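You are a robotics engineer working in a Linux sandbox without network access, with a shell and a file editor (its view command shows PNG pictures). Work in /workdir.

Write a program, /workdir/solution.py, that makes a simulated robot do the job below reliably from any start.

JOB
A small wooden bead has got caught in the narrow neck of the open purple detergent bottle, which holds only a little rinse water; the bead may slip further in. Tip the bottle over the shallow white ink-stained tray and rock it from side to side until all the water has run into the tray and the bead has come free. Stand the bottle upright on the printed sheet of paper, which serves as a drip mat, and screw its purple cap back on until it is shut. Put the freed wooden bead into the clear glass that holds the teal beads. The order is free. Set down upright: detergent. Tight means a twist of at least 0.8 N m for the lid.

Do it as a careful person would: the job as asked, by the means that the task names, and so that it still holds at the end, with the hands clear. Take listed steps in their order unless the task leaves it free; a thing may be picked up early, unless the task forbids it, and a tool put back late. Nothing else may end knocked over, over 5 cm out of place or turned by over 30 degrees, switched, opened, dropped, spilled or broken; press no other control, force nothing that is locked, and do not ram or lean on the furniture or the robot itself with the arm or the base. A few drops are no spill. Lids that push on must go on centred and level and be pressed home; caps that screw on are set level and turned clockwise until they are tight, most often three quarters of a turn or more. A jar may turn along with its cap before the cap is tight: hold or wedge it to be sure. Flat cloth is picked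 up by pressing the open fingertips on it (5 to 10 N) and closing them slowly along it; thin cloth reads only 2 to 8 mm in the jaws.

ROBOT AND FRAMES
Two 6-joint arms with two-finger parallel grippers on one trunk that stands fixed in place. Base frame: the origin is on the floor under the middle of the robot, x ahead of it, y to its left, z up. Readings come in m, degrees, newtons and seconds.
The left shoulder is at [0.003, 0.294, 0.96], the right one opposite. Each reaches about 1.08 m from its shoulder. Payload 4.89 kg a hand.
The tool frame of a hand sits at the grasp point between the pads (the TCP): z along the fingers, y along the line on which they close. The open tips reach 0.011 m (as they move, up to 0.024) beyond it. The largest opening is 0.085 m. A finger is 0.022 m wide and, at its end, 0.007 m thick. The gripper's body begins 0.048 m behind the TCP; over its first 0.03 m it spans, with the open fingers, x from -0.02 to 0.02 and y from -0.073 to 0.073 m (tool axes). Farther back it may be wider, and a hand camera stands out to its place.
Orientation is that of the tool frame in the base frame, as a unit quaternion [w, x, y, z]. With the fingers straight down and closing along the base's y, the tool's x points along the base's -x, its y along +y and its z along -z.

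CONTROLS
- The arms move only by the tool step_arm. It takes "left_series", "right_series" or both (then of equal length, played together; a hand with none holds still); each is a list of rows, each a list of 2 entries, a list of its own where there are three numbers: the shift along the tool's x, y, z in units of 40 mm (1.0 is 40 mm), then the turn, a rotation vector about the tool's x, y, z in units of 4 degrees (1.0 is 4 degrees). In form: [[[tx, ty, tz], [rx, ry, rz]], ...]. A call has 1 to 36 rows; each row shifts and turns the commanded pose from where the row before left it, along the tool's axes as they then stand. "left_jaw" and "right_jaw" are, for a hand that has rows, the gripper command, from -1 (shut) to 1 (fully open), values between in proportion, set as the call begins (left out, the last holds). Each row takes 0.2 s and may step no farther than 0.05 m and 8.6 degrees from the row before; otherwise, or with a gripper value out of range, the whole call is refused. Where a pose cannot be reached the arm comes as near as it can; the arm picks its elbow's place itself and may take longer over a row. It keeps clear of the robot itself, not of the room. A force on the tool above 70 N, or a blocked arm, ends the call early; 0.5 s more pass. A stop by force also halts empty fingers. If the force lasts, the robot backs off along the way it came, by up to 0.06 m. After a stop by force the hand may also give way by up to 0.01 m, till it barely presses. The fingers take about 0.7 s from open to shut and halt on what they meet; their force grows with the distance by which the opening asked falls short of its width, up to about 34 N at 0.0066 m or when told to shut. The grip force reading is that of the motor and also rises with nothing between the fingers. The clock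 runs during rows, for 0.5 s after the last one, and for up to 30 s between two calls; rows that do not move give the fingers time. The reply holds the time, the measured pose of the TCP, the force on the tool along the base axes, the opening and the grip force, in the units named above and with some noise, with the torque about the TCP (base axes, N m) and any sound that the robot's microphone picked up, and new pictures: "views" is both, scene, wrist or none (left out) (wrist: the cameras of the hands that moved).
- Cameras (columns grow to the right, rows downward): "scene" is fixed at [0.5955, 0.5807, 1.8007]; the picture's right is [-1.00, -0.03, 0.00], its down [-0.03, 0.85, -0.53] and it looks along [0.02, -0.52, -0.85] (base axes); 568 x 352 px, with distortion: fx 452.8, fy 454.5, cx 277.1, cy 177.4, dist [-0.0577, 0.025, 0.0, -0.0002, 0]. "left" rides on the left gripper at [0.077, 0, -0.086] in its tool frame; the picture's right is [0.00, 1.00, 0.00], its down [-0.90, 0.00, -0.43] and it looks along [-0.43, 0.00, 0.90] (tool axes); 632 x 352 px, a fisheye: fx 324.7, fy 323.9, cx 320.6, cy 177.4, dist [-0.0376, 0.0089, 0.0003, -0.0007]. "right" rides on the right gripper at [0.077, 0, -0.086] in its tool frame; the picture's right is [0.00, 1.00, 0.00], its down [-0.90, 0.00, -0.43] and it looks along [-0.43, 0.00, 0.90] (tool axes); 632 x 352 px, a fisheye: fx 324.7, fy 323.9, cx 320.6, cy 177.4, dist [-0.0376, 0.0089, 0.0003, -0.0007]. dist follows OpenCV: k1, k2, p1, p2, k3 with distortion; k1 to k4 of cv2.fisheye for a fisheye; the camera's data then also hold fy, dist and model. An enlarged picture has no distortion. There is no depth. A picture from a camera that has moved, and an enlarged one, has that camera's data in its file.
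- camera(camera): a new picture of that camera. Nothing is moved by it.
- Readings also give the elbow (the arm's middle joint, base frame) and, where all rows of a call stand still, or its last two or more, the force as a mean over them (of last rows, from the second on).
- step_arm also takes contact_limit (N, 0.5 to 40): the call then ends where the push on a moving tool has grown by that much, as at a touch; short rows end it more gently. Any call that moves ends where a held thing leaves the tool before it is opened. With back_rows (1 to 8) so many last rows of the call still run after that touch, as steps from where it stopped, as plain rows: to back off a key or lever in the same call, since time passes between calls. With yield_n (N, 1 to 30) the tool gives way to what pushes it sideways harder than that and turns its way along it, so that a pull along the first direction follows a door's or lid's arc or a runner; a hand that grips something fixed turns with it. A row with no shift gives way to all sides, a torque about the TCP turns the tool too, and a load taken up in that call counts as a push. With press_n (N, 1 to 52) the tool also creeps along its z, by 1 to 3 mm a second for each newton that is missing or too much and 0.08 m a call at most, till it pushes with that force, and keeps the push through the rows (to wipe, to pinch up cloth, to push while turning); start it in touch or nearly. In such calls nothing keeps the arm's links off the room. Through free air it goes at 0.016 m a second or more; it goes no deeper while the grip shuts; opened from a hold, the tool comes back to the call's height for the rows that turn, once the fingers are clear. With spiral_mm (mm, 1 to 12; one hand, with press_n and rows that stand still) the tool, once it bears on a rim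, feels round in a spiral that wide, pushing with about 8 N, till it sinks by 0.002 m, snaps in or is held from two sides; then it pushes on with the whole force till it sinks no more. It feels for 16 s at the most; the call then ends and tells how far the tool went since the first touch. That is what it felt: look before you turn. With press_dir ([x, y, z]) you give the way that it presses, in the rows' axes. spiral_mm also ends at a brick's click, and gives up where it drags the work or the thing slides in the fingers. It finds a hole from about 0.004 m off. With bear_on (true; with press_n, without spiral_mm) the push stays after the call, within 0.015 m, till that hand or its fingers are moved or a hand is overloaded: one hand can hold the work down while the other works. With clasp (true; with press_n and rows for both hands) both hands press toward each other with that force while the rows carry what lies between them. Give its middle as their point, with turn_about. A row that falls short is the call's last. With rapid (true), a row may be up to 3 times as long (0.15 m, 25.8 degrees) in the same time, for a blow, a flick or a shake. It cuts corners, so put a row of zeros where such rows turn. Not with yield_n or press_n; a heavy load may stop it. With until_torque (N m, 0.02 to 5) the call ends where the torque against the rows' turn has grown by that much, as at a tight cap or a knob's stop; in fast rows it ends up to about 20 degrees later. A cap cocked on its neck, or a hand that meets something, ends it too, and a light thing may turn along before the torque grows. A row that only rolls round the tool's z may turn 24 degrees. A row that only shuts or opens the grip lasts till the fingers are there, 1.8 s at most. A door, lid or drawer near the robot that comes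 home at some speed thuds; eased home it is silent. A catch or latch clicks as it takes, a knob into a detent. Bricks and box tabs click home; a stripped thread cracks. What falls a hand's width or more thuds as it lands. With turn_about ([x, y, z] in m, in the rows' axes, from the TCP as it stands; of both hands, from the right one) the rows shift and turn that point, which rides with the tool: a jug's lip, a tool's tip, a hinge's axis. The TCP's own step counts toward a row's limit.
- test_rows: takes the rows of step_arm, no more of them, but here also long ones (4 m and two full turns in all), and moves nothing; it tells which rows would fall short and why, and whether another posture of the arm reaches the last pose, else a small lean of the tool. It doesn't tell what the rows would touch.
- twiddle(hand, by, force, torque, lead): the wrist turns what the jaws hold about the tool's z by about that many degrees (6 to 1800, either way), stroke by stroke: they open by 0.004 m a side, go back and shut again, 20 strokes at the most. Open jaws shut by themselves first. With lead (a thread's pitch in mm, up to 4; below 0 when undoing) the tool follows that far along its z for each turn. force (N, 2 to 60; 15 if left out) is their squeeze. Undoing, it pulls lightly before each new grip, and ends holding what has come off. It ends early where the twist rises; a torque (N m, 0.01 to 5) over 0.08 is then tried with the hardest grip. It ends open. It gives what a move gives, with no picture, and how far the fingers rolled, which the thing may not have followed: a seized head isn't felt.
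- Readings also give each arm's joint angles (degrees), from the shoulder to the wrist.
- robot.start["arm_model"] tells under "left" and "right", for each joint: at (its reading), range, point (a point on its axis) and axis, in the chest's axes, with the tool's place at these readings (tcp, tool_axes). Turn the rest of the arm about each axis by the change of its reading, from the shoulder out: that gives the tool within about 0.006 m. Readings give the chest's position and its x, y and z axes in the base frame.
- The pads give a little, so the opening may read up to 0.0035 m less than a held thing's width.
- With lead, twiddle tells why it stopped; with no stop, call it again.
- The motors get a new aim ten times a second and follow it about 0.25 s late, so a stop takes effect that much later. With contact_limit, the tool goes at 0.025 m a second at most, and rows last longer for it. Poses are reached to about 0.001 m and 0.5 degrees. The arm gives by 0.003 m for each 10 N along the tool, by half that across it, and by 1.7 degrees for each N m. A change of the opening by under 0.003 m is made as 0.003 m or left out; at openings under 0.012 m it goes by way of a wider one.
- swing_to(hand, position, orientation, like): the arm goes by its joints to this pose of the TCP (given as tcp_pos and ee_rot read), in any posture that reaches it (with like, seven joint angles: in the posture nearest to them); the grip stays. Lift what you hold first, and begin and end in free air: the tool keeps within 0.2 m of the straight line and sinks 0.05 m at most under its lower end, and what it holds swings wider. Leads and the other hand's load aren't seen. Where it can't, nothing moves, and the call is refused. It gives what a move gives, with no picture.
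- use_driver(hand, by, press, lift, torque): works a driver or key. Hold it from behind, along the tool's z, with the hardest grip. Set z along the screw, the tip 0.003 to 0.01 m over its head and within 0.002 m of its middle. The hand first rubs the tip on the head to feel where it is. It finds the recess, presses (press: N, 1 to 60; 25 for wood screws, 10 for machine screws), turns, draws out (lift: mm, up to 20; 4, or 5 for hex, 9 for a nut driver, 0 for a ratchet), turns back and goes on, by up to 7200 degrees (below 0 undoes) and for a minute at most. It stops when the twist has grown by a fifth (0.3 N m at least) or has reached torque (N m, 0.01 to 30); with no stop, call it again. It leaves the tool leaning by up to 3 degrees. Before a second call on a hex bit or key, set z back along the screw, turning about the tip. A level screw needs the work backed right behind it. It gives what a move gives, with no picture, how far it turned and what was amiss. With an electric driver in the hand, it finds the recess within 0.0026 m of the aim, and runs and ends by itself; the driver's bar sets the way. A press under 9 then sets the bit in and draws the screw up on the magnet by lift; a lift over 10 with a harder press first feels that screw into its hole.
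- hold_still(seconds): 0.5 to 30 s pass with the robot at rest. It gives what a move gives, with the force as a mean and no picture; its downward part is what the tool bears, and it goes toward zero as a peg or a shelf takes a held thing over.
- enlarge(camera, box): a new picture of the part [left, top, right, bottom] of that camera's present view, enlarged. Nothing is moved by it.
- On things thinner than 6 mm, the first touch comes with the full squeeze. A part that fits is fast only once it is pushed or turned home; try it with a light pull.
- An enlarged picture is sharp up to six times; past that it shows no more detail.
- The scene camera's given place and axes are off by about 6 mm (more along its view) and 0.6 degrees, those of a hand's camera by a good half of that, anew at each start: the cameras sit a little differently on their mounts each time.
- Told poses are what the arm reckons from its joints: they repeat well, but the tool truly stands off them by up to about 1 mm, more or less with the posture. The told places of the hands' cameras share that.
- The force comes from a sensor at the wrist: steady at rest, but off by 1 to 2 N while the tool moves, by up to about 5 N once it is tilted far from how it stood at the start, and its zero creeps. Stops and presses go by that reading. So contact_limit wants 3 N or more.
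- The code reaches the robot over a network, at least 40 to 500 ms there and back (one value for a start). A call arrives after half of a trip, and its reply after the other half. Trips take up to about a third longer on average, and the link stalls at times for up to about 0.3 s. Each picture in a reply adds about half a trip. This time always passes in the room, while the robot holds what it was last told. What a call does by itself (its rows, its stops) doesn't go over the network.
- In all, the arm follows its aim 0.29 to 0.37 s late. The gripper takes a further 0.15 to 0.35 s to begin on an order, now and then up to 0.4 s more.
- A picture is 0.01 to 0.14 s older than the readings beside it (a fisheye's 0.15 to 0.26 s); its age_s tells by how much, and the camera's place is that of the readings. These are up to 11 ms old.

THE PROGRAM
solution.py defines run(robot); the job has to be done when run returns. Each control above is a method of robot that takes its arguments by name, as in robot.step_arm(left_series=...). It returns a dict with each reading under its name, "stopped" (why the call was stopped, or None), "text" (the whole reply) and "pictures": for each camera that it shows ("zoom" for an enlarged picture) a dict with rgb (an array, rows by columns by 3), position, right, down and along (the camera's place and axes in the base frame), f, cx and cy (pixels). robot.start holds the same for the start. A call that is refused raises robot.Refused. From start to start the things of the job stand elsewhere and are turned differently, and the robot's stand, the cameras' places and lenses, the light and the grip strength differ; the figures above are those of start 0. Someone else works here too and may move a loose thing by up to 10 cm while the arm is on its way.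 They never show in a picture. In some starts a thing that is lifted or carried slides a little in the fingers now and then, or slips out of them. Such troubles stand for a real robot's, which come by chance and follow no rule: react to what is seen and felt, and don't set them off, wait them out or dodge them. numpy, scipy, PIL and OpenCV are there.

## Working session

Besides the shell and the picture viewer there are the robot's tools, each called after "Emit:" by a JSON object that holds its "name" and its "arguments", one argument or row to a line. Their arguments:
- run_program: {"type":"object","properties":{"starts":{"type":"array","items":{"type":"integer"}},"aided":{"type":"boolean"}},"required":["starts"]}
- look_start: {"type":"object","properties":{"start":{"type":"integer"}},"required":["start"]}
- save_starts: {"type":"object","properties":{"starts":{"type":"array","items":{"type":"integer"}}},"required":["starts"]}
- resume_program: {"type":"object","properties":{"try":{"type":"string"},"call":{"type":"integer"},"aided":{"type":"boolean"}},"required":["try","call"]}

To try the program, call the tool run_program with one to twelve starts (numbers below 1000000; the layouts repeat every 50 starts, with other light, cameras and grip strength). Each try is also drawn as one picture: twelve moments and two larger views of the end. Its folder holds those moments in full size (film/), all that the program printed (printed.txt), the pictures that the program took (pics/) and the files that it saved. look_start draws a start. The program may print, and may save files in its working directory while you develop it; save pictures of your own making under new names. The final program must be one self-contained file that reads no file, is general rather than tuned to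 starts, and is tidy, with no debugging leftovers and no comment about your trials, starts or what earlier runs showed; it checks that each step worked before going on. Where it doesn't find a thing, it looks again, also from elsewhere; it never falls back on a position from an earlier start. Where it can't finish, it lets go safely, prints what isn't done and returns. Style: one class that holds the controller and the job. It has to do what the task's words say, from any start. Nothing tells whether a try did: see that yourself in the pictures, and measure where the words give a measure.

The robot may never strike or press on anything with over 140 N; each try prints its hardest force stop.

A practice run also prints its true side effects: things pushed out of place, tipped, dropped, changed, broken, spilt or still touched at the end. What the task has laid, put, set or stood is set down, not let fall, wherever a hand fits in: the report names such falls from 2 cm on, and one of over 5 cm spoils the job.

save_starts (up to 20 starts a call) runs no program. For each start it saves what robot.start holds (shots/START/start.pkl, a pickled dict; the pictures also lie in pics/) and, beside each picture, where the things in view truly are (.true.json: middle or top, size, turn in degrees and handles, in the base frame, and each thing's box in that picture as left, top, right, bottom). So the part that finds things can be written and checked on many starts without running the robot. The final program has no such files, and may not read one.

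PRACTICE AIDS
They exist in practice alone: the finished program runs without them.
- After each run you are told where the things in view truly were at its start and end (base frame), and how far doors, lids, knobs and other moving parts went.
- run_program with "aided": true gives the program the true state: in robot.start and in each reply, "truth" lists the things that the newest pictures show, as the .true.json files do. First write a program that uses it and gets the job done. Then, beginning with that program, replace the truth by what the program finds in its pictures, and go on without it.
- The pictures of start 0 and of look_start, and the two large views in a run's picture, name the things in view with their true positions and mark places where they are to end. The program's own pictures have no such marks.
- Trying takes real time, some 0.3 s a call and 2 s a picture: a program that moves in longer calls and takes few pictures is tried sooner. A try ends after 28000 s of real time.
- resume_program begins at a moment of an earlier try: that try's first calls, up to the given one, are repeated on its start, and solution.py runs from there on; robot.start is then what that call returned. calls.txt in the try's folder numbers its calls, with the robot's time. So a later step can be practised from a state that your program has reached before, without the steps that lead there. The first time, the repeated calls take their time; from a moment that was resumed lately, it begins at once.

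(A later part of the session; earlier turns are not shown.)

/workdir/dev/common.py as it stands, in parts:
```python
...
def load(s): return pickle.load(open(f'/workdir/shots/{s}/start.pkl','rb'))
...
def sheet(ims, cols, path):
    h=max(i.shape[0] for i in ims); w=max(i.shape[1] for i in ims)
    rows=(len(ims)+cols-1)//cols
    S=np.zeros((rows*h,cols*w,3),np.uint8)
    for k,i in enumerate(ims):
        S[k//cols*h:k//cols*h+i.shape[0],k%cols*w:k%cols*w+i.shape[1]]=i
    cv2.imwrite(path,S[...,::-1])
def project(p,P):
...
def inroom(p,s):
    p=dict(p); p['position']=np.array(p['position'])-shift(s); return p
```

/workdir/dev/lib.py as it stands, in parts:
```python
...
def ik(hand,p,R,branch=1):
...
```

View /workdir/view/a.png

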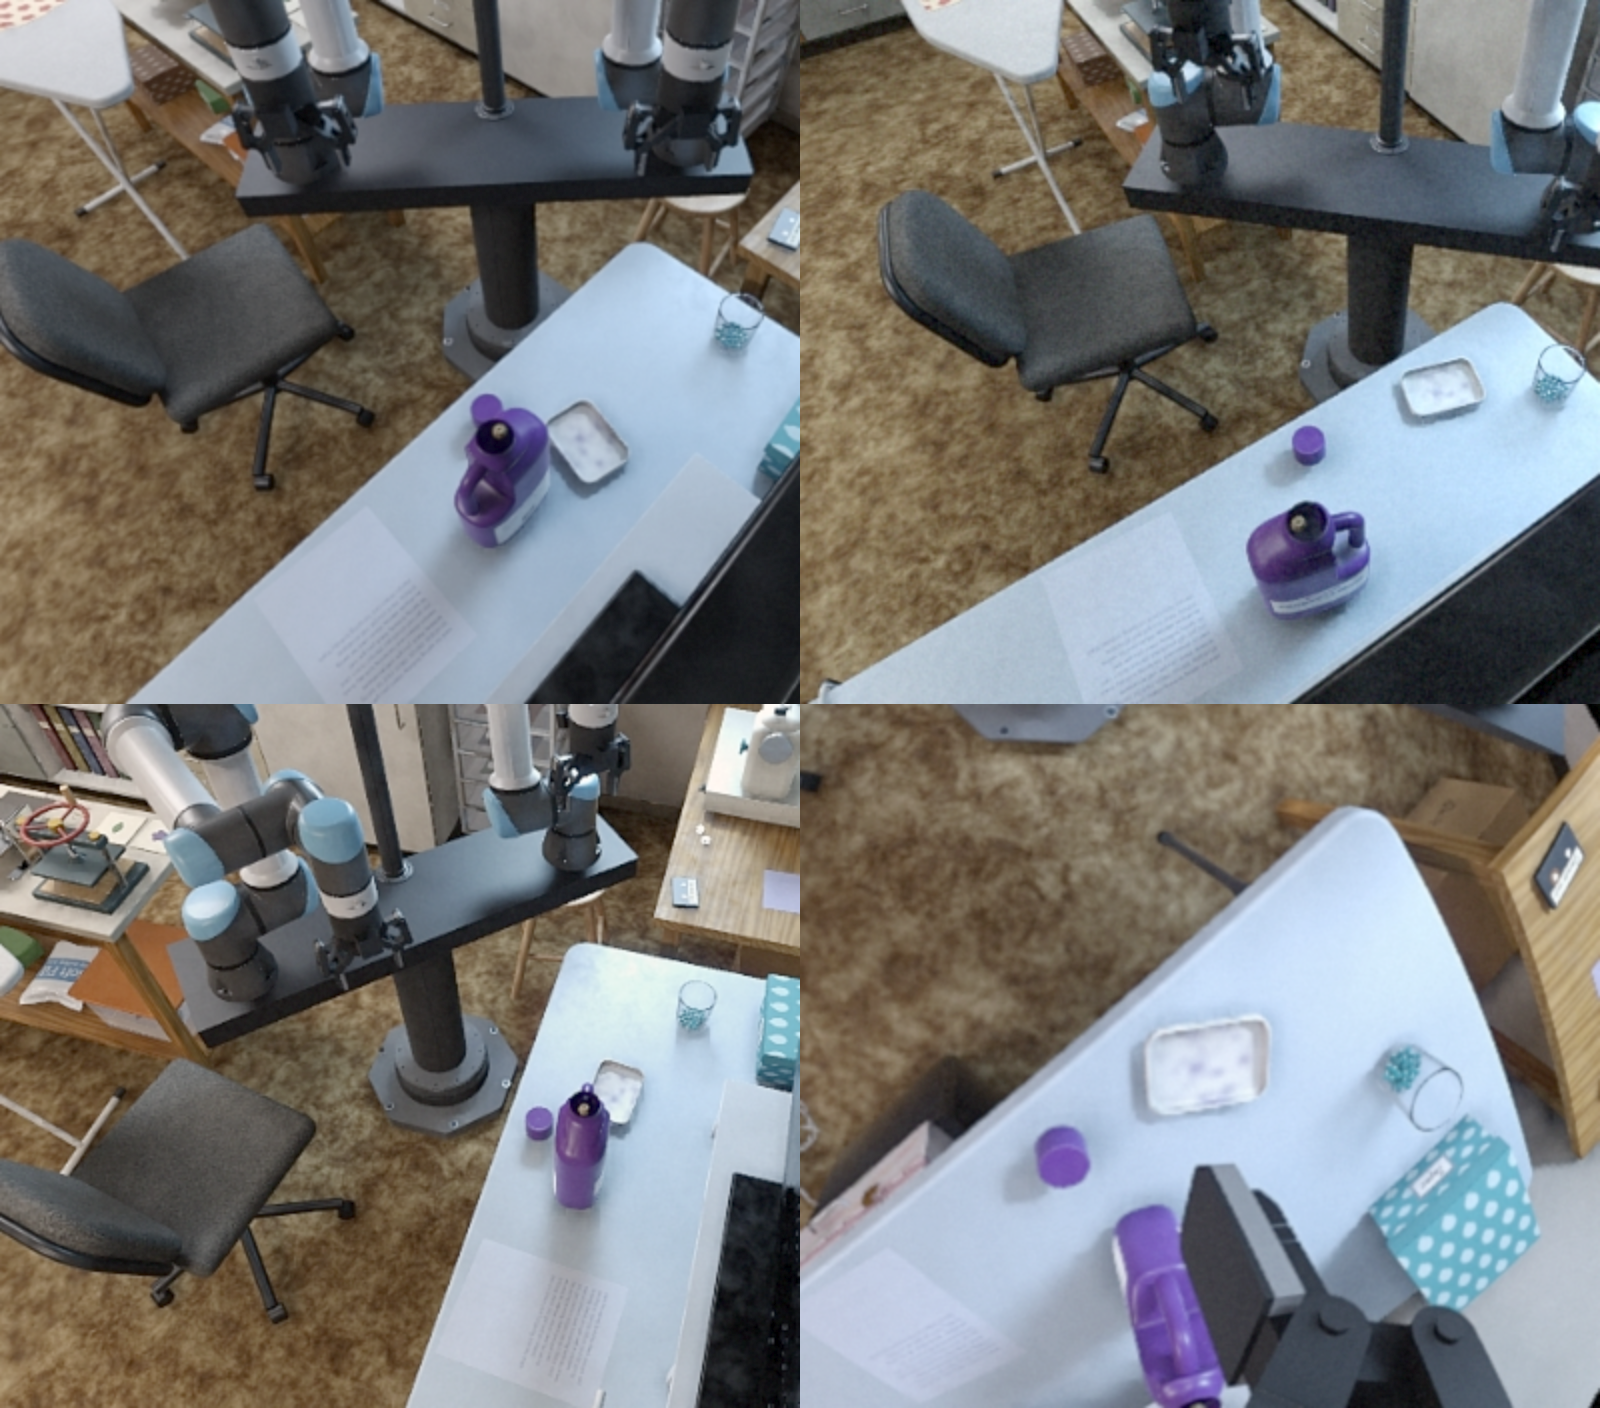

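```bash
cd /workdir/dev; cat > t2.py <<'E'
from common import *
from scipy.optimize import least_squares
ps=[load(s)['pictures']['scene'] for s in (2,11,6)]
def tri(name,obs):
    r=least_squares(lambda P:np.concatenate([project(ps[i],P)-np.array(uv)/2 for i,uv in obs]),[0.5,-0.3,0.5])
    x,y,z=r.x; print(name,r.x.round(3),'a %.3f b %.3f'%((x-y)*.7071+.018,(x+y)*.7071-.4),r.fun.round(1))
tri('seat near',[(0,(338,322)),(1,(392,322)),(2,(316,421))])
tri('seat far',[(0,(262,224)),(1,(352,215)),(2,(182,356))])
tri('seat back near',[(0,(178,415)),(1,(228,382)),(2,(208,568))])
tri('plate FR',[(0,(238,198)),(1,(325,186)),(2,(199,328))])
tri('plate FL',[(0,(752,176)),(2,(636,156))])
tri('pole',[(0,(495,112)),(1,(590,146)),(2,(395,170))])
ims=[]
for s in (2,11,6,3,1,8):
    p=inroom(load(s)['pictures']['scene'],s); im=(255*(p['rgb']/255.)**0.7).astype(np.uint8); im=cv2.resize(im[:,:280],None,fx=2,fy=2)
    for z,col in ((.6,(255,0,0)),(.75,(0,255,0)),(.9,(0,255,255))):
        P=np.array([[.72,-.75,z],[.72,-.35,z],[.82,-.35,z],[.82,-.75,z]])
        cv2.polylines(im,[(project(p,P)*2).astype(np.int32)],True,col,1)
    ims.append(im)
sheet(ims,3,'/workdir/view/a.png')
E
python3 t2.py
```

```text
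seat near [ 0.265 -0.423  0.468] a 0.504 b -0.512 [-2.6  1.8  2.5 -1.1  0.3 -0.4]
seat far [-0.082 -0.664  0.469] a 0.430 b -0.927 [-0.4  1.1  0.9 -2.1  0.3  1. ]
seat back near [ 0.499 -0.756  0.464] a 0.905 b -0.582 [-1.3  1.3  1.7 -2.   0.6  0.8]
plate FR [ 0.158 -0.554  0.794] a 0.521 b -0.680 [-1.   0.7  1.5 -2.3  0.5  1.7]
plate FL [0.088 0.591 0.727] a -0.338 b 0.080 [-0.5  1.5  0.  -1.8]
pole [-0.094 -0.003  0.786] a -0.046 b -0.469 [-1.3  1.9  1.6 -2.4  0.4  0.8]
```

View /workdir/view/a.png

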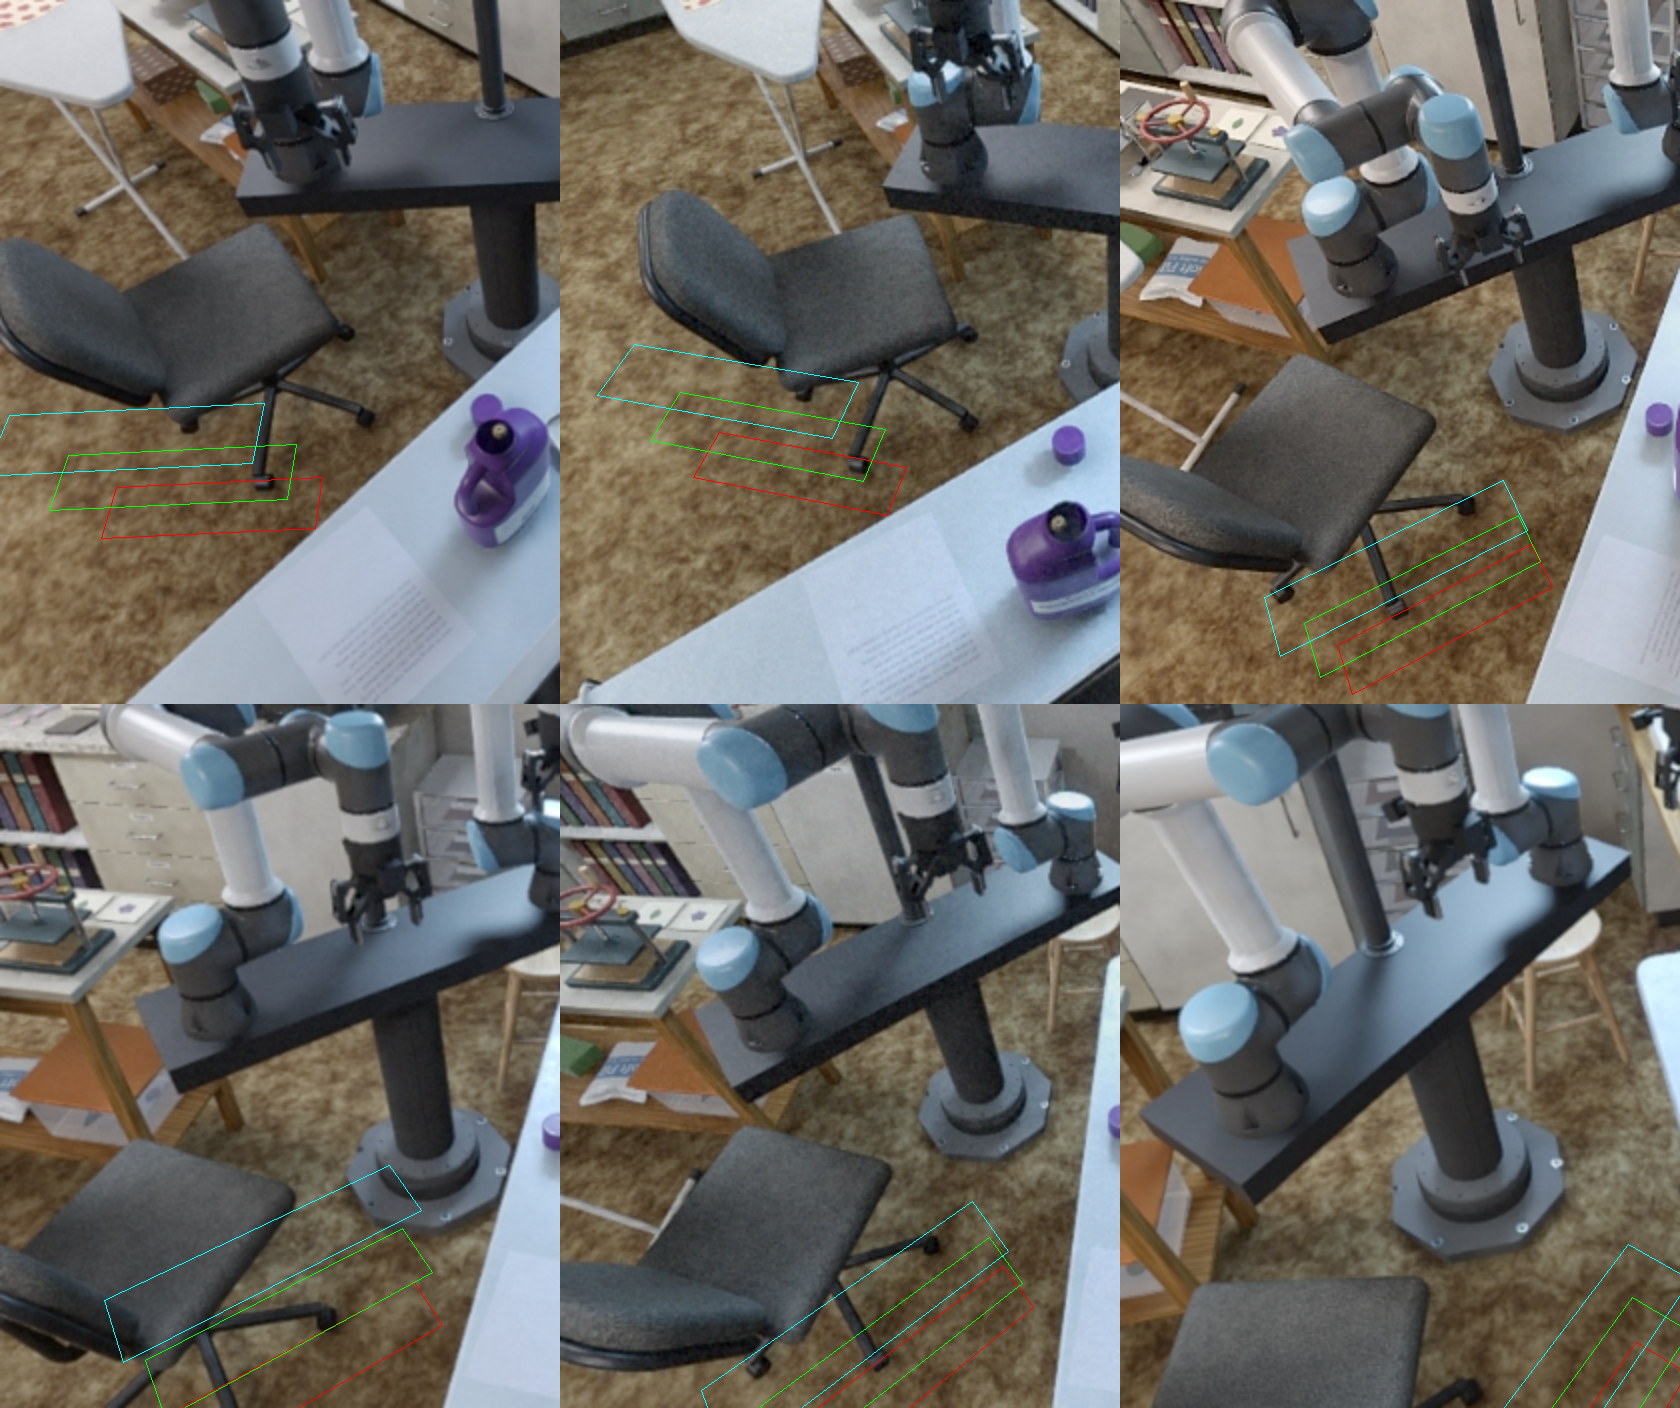

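```bash
mkdir -p /workdir/src; cd /workdir/src; cat > a_geometry.py <<'E'
"""Empty the detergent bottle into the tray, cap it, stand it on the paper, and put the bead into the glass.

The right hand holds the bottle by its handle. The left hand turns the bottle by its neck where the handle
faces away, screws the cap on and moves the bead. Poses are 4 x 4 matrices; lengths are m, angles degrees.
"""
import cv2
import numpy as np
from scipy import ndimage, optimize
from scipy.spatial.transform import Rotation

# ---------------------------------------------------------------- sizes of the things

DESK_Z = 0.74
RIM_Z, RIM_R, SPOUT_Z = 0.25, 0.025, 0.283      # the bottle's rim, and the height at which its neck ends
HANDLE_X, HANDLE_Z, HANDLE_WIDTH = 0.064, 0.157, 0.024
NECK_WIDTH = 0.052
CAP_R, CAP_H, CAP_GRIP_Z = 0.029, 0.04, 0.032
TRAY_HALF, TRAY_CORNER, TRAY_H, TRAY_FLOOR = (0.07, 0.05), 0.018, 0.016, 0.004
GLASS_R, GLASS_H = 0.04, 0.092
PAPER_HALF = (0.14, 0.108)
BEAD_R = 0.009
OPEN = 0.085

# Blocks with rounded upright edges in each thing's own frame: x0, x1, y0, y1, z0, z1, corner radius.
# The desk's frame lies at its front left corner, x along the front edge; the bottle's x points to its handle.
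BLOCKS = {
    'desk': [(0, 1.6, 0, 0.8, -0.1, 0, 0)],
    'furniture': [(0.38, 1.25, 0.385, 0.8, 0, 0.14, 0),         # monitor riser
                  (0.28, 1.4, 0.5, 0.8, 0, 1.0, 0),             # monitor
                  (0.05, 0.33, 0.42, 0.8, 0, 0.105, 0),         # box
                  (1.08, 1.6, 0.2, 0.8, 0, 0.8, 0),             # lamp
                  (0.7, 1.6, -1.3, -0.5, -0.7, 0.25, 0)],       # chair
    'robot': [(-0.16, 0.16, -0.58, 0.58, 0, 0.8, 0), (-0.14, -0.05, -0.04, 0.04, 0.8, 2.0, 0)],
    'bottle': [(-0.083, 0.083, -0.046, 0.046, 0, 0.115, 0.03), (-0.083, 0.03, -0.046, 0.046, 0, 0.225, 0.03),
               (0, 0.08, -0.013, 0.013, 0, 0.22, 0.01), (-0.03, 0.03, -0.03, 0.03, 0, 0.292, 0.03)],
    'cap': [(-CAP_R, CAP_R, -CAP_R, CAP_R, 0, CAP_H, CAP_R)],
    'tray': [(-TRAY_HALF[0], TRAY_HALF[0], -TRAY_HALF[1], TRAY_HALF[1], 0, TRAY_H, TRAY_CORNER)],
    'glass': [(-GLASS_R, GLASS_R, -GLASS_R, GLASS_R, 0, GLASS_H, GLASS_R)],
}

# ---------------------------------------------------------------- poses


def shifted(x=0.0, y=0.0, z=0.0):
    offset = np.stack(np.broadcast_arrays(x, y, z), -1)
    pose = np.tile(np.eye(4), offset.shape[:-1] + (1, 1))
    pose[..., :3, 3] = offset
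    return pose


def turned(axis, degrees):
    angle = np.radians(degrees)
    i, j = {'x': (1, 2), 'y': (2, 0), 'z': (0, 1)}[axis]
    pose = np.tile(np.eye(4), np.shape(angle) + (1, 1))
    pose[..., i, i] = pose[..., j, j] = np.cos(angle)
    pose[..., j, i], pose[..., i, j] = np.sin(angle), -np.sin(angle)
    return pose


def standing(x, y, yaw=0.0, lift=0.0):
    """Pose of a thing that stands on the desk, or hangs upright above it."""
    return shifted(x, y, DESK_Z + lift) @ turned('z', yaw)


def pointing(heading, pitch):
    """Tool orientation: the fingers point along heading, pitched down, with the camera above or beyond them."""
    return turned('z', heading) @ turned('y', np.add(pitch, 90)) @ turned('z', 180)


def apply(pose, points):
    return np.asarray(points, float) @ np.swapaxes(pose[..., :3, :3], -1, -2) + pose[..., None, :3, 3]


def place(pose):
    return pose[..., :3, 3]


def yaw_of(pose):
    return np.degrees(np.arctan2(pose[..., 1, 0], pose[..., 0, 0]))


def wrapped(degrees):
    return (degrees + 180) % 360 - 180


def unit(vector):
    return vector / np.linalg.norm(vector, axis=-1, keepdims=True)


def grid(*axes):
    """All combinations of the given values, as one flat array for each axis."""
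    return [values.ravel() for values in np.meshgrid(*axes, indexing='ij')]


def between(first, last, share):
    """Poses on the straight way from first to last."""
    share = np.asarray(share)[..., None]
    turn = Rotation.from_matrix(first[:3, :3].T @ last[:3, :3]).as_rotvec()
    poses = shifted(*(place(first) + share * (place(last) - place(first))).T)
    poses[..., :3, :3] = first[:3, :3] @ Rotation.from_rotvec(share * turn).as_matrix()
    return poses


def steps_of(path):
    """Shift (m) and rotation vector (degrees) from each pose to the next, in the axes of the former."""
    steps = np.linalg.inv(path[:-1]) @ path[1:]
    return place(steps), Rotation.from_matrix(steps[:, :3, :3]).as_rotvec(degrees=True)


def oval(x0, x1, half_y, z, power=2.0, count=24):
    """Points on a level superellipse."""
    angle = np.linspace(0, 2 * np.pi, count, endpoint=False)
    x, y = (np.sign(wave) * np.abs(wave) ** (2 / power) for wave in (np.cos(angle), np.sin(angle)))
    return np.stack([(x0 + x1) / 2 + x * (x1 - x0) / 2, y * half_y, np.full(count, z)], 1)


def circle(radius, z, count=24):
    return oval(-radius, radius, radius, z, count=count)


def distance_to(blocks, points):
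    """Signed distance from points to the nearest of some blocks."""
    blocks = np.array(blocks)
    low, high, corner = blocks[:, 0:6:2], blocks[:, 1:6:2], blocks[:, 6]
    out = np.abs(points[..., None, :] - (low + high) / 2) - (high - low) / 2
    x, y, z = out[..., 0] + corner, out[..., 1] + corner, out[..., 2]
    side = np.hypot(np.maximum(x, 0), np.maximum(y, 0)) + np.minimum(np.maximum(x, y), 0) - corner
    return (np.hypot(np.maximum(side, 0), np.maximum(z, 0)) + np.minimum(np.maximum(side, z), 0)).min(-1)


# Points on the skin of the things that are carried.
SKINS = {
    'bottle': np.concatenate(
        [oval(-0.083, 0.083, 0.046, z, 3.5, 16) for z in (0, 0.05, 0.1)]
        + [oval(-0.083, 0.03, 0.046, z, 3.5, 12) for z in (0.145, 0.19)]
        + [circle(0.035, 0.224, 8), circle(0.028, 0.255, 8), circle(0.028, SPOUT_Z, 12), [(0.078, 0, 0.21)]]),
    'cap': circle(CAP_R, 0, 8),
    'bead': np.zeros((1, 3)),
}

# ---------------------------------------------------------------- the arms (the left mirrors the right)

OTHER = {'left': 'right', 'right': 'left'}
MIRROR = {'left': np.diag([1.0, -1, 1, 1]), 'right': np.eye(4)}
SHOULDER = np.array([0.06, -0.42, 0.96])
UPPER_ARM, FOREARM, WRIST_SIDE, WRIST_OUT, TOOL_LENGTH = 0.425, 0.392, 0.134, 0.1, 0.242
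JOINT_LOW = np.array([-165, -90, 12, -62, -155, -173])
JOINT_HIGH = np.array([165, 107, 160, 269, 155, 173])
WRIST_SIGN = {'left': 1, 'right': -1}       # the right wrist works folded up, which keeps it off the desk
CAMERA = np.array([[0, -0.9026, -0.4305, 0.077], [1, 0, 0, 0], [0, -0.4305, 0.9026, -0.086], [0, 0, 0, 1]])

# Balls (x, y, z, radius) that cover the links, in the frames of the upper arm, forearm, wrist and tool.
LINK_BALLS = [np.array(balls) for balls in (
    [(0, 0, 0, 0.08)] + [(0, 0.138, z, 0.072) for z in np.linspace(0, UPPER_ARM, 6)],
    [(0, 0.03, 0, 0.07)] + [(0, 0.007, z, 0.052) for z in np.linspace(0.07, FOREARM, 6)],
    [(0, -0.15, 0, 0.052), (0, -0.07, 0, 0.047), (-0.018, 0, 0, 0.052), (0.04, 0, 0, 0.047)],
    [(0, 0, -0.26, 0.052), (0, 0, -0.21, 0.048), (0, 0, -0.165, 0.046), (0, 0, -0.12, 0.044), (0, 0, -0.08, 0.038),
     (0.075, -0.016, -0.095, 0.028), (0.075, 0.016, -0.095, 0.028), (-0.04, 0, -0.09, 0.028)])]


def link_frames(hand, joints):
    """Frames of the upper arm, forearm, wrist and tool."""
    q = np.moveaxis(joints, -1, 0)
    upper = shifted(*SHOULDER) @ turned('z', q[0]) @ turned('y', q[1])
    fore = upper @ shifted(z=UPPER_ARM) @ turned('y', q[2])
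    wrist = fore @ shifted(0, WRIST_SIDE, FOREARM) @ turned('y', -q[3])
    tool = wrist @ shifted(WRIST_OUT) @ turned('x', -q[4] - 90) @ turned('z', q[5] + 180) @ shifted(z=TOOL_LENGTH)
    return [MIRROR[hand] @ frame for frame in (upper, fore, wrist, tool @ MIRROR[hand])]


def joints_for(hand, pose):
    """Joint angles that put the tool at pose; NaN where it is out of reach."""
    pose = MIRROR[hand] @ pose @ MIRROR[hand]
    tool_x, tool_z = pose[..., :3, 0], pose[..., :3, 2]
    wrist = place(pose) - TOOL_LENGTH * tool_z - SHOULDER
    with np.errstate(invalid='ignore', divide='ignore'):
        q1 = np.arctan2(wrist[..., 1], wrist[..., 0]) - np.arcsin(WRIST_SIDE / np.hypot(wrist[..., 0], wrist[..., 1]))
        ahead = np.stack([np.cos(q1), np.sin(q1), 0 * q1], -1)
        aside = np.cross([0, 0, 1], ahead)
        q5 = WRIST_SIGN[hand] * np.arccos(np.clip((tool_z * aside).sum(-1), -1, 1))
        out = np.cross(tool_z, aside) / np.sin(q5)[..., None]
        joint = wrist - WRIST_OUT * out
        reach, height = (joint * ahead).sum(-1), joint[..., 2]
        q3 = np.arccos((reach ** 2 + height ** 2 - UPPER_ARM ** 2 - FOREARM ** 2) / (2 * UPPER_ARM * FOREARM))
        q2 = np.arctan2(reach, height) - np.arctan2(FOREARM * np.sin(q3), UPPER_ARM + FOREARM * np.cos(q3))
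        q4 = (q2 + q3 - np.arctan2(-out[..., 2], (out * ahead).sum(-1)) + 1.3) % (2 * np.pi) - 1.3
        q6 = np.arctan2(-(np.cross(out, tool_x) * tool_z).sum(-1), -(out * tool_x).sum(-1))
    return np.degrees(np.stack([q1, q2, q3, q4, q5, q6], -1))


def allowed(joints):
    return ((joints > JOINT_LOW) & (joints < JOINT_HIGH)).all(-1) & (np.abs(joints[..., 4]) > 18)


def finger_balls(opening):
    side = [(0, opening / 2 + 0.003, 0.006, 0.013), (0, opening / 2 + 0.012, -0.022, 0.018),
            (0, 0.042 + 0.12 * opening, -0.055, 0.024)]
    return np.concatenate([side, np.multiply(side, (1, -1, 1, 1))])


E
cat > /workdir/dev/t3.py <<'E'
import sys; sys.path.insert(0,'/workdir/src')
from a_geometry import *
import lib
rng=np.random.default_rng(0)
for hand in ('left','right'):
    q=rng.uniform([-60,-40,30,-50,20,-170],[60,60,140,200,150,170],(5,6)); q[:,4]*=WRIST_SIGN[hand]
    T=link_frames(hand,q)[3]
    print(np.abs(joints_for(hand,T)-q).max(), np.abs(lib.ik(hand,T[0,:3,3],T[0,:3,:3],WRIST_SIGN[hand])-q[0]).max(), np.linalg.det(T[0]))
print(link_frames('left',np.array([24.3,-10.7,82.2,71.5,89.9,24.5]))[3].round(3))
print(pointing(0,0).round(2),pointing(0,90).round(2))
E
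cd /workdir/dev; python3 t3.py
```

```text
1.3500311979441904e-13 1.3500311979441904e-13 1.0
7.105427357601002e-14 7.105427357601002e-14 1.0
[[-1.00e+00 -3.00e-03 -1.00e-03  3.63e-01]
 [-3.00e-03  1.00e+00 -2.00e-03  1.36e-01]
 [ 1.00e-03 -2.00e-03 -1.00e+00  1.26e+00]
 [ 0.00e+00  0.00e+00  0.00e+00  1.00e+00]]
[[-0. -0.  1.  0.]
 [ 0. -1.  0.  0.]
 [ 1.  0.  0.  0.]
 [ 0.  0.  0.  1.]] [[ 1.  0.  0.  0.]
 [ 0. -1.  0.  0.]
 [ 0.  0. -1.  0.]
 [ 0.  0.  0.  1.]]
```

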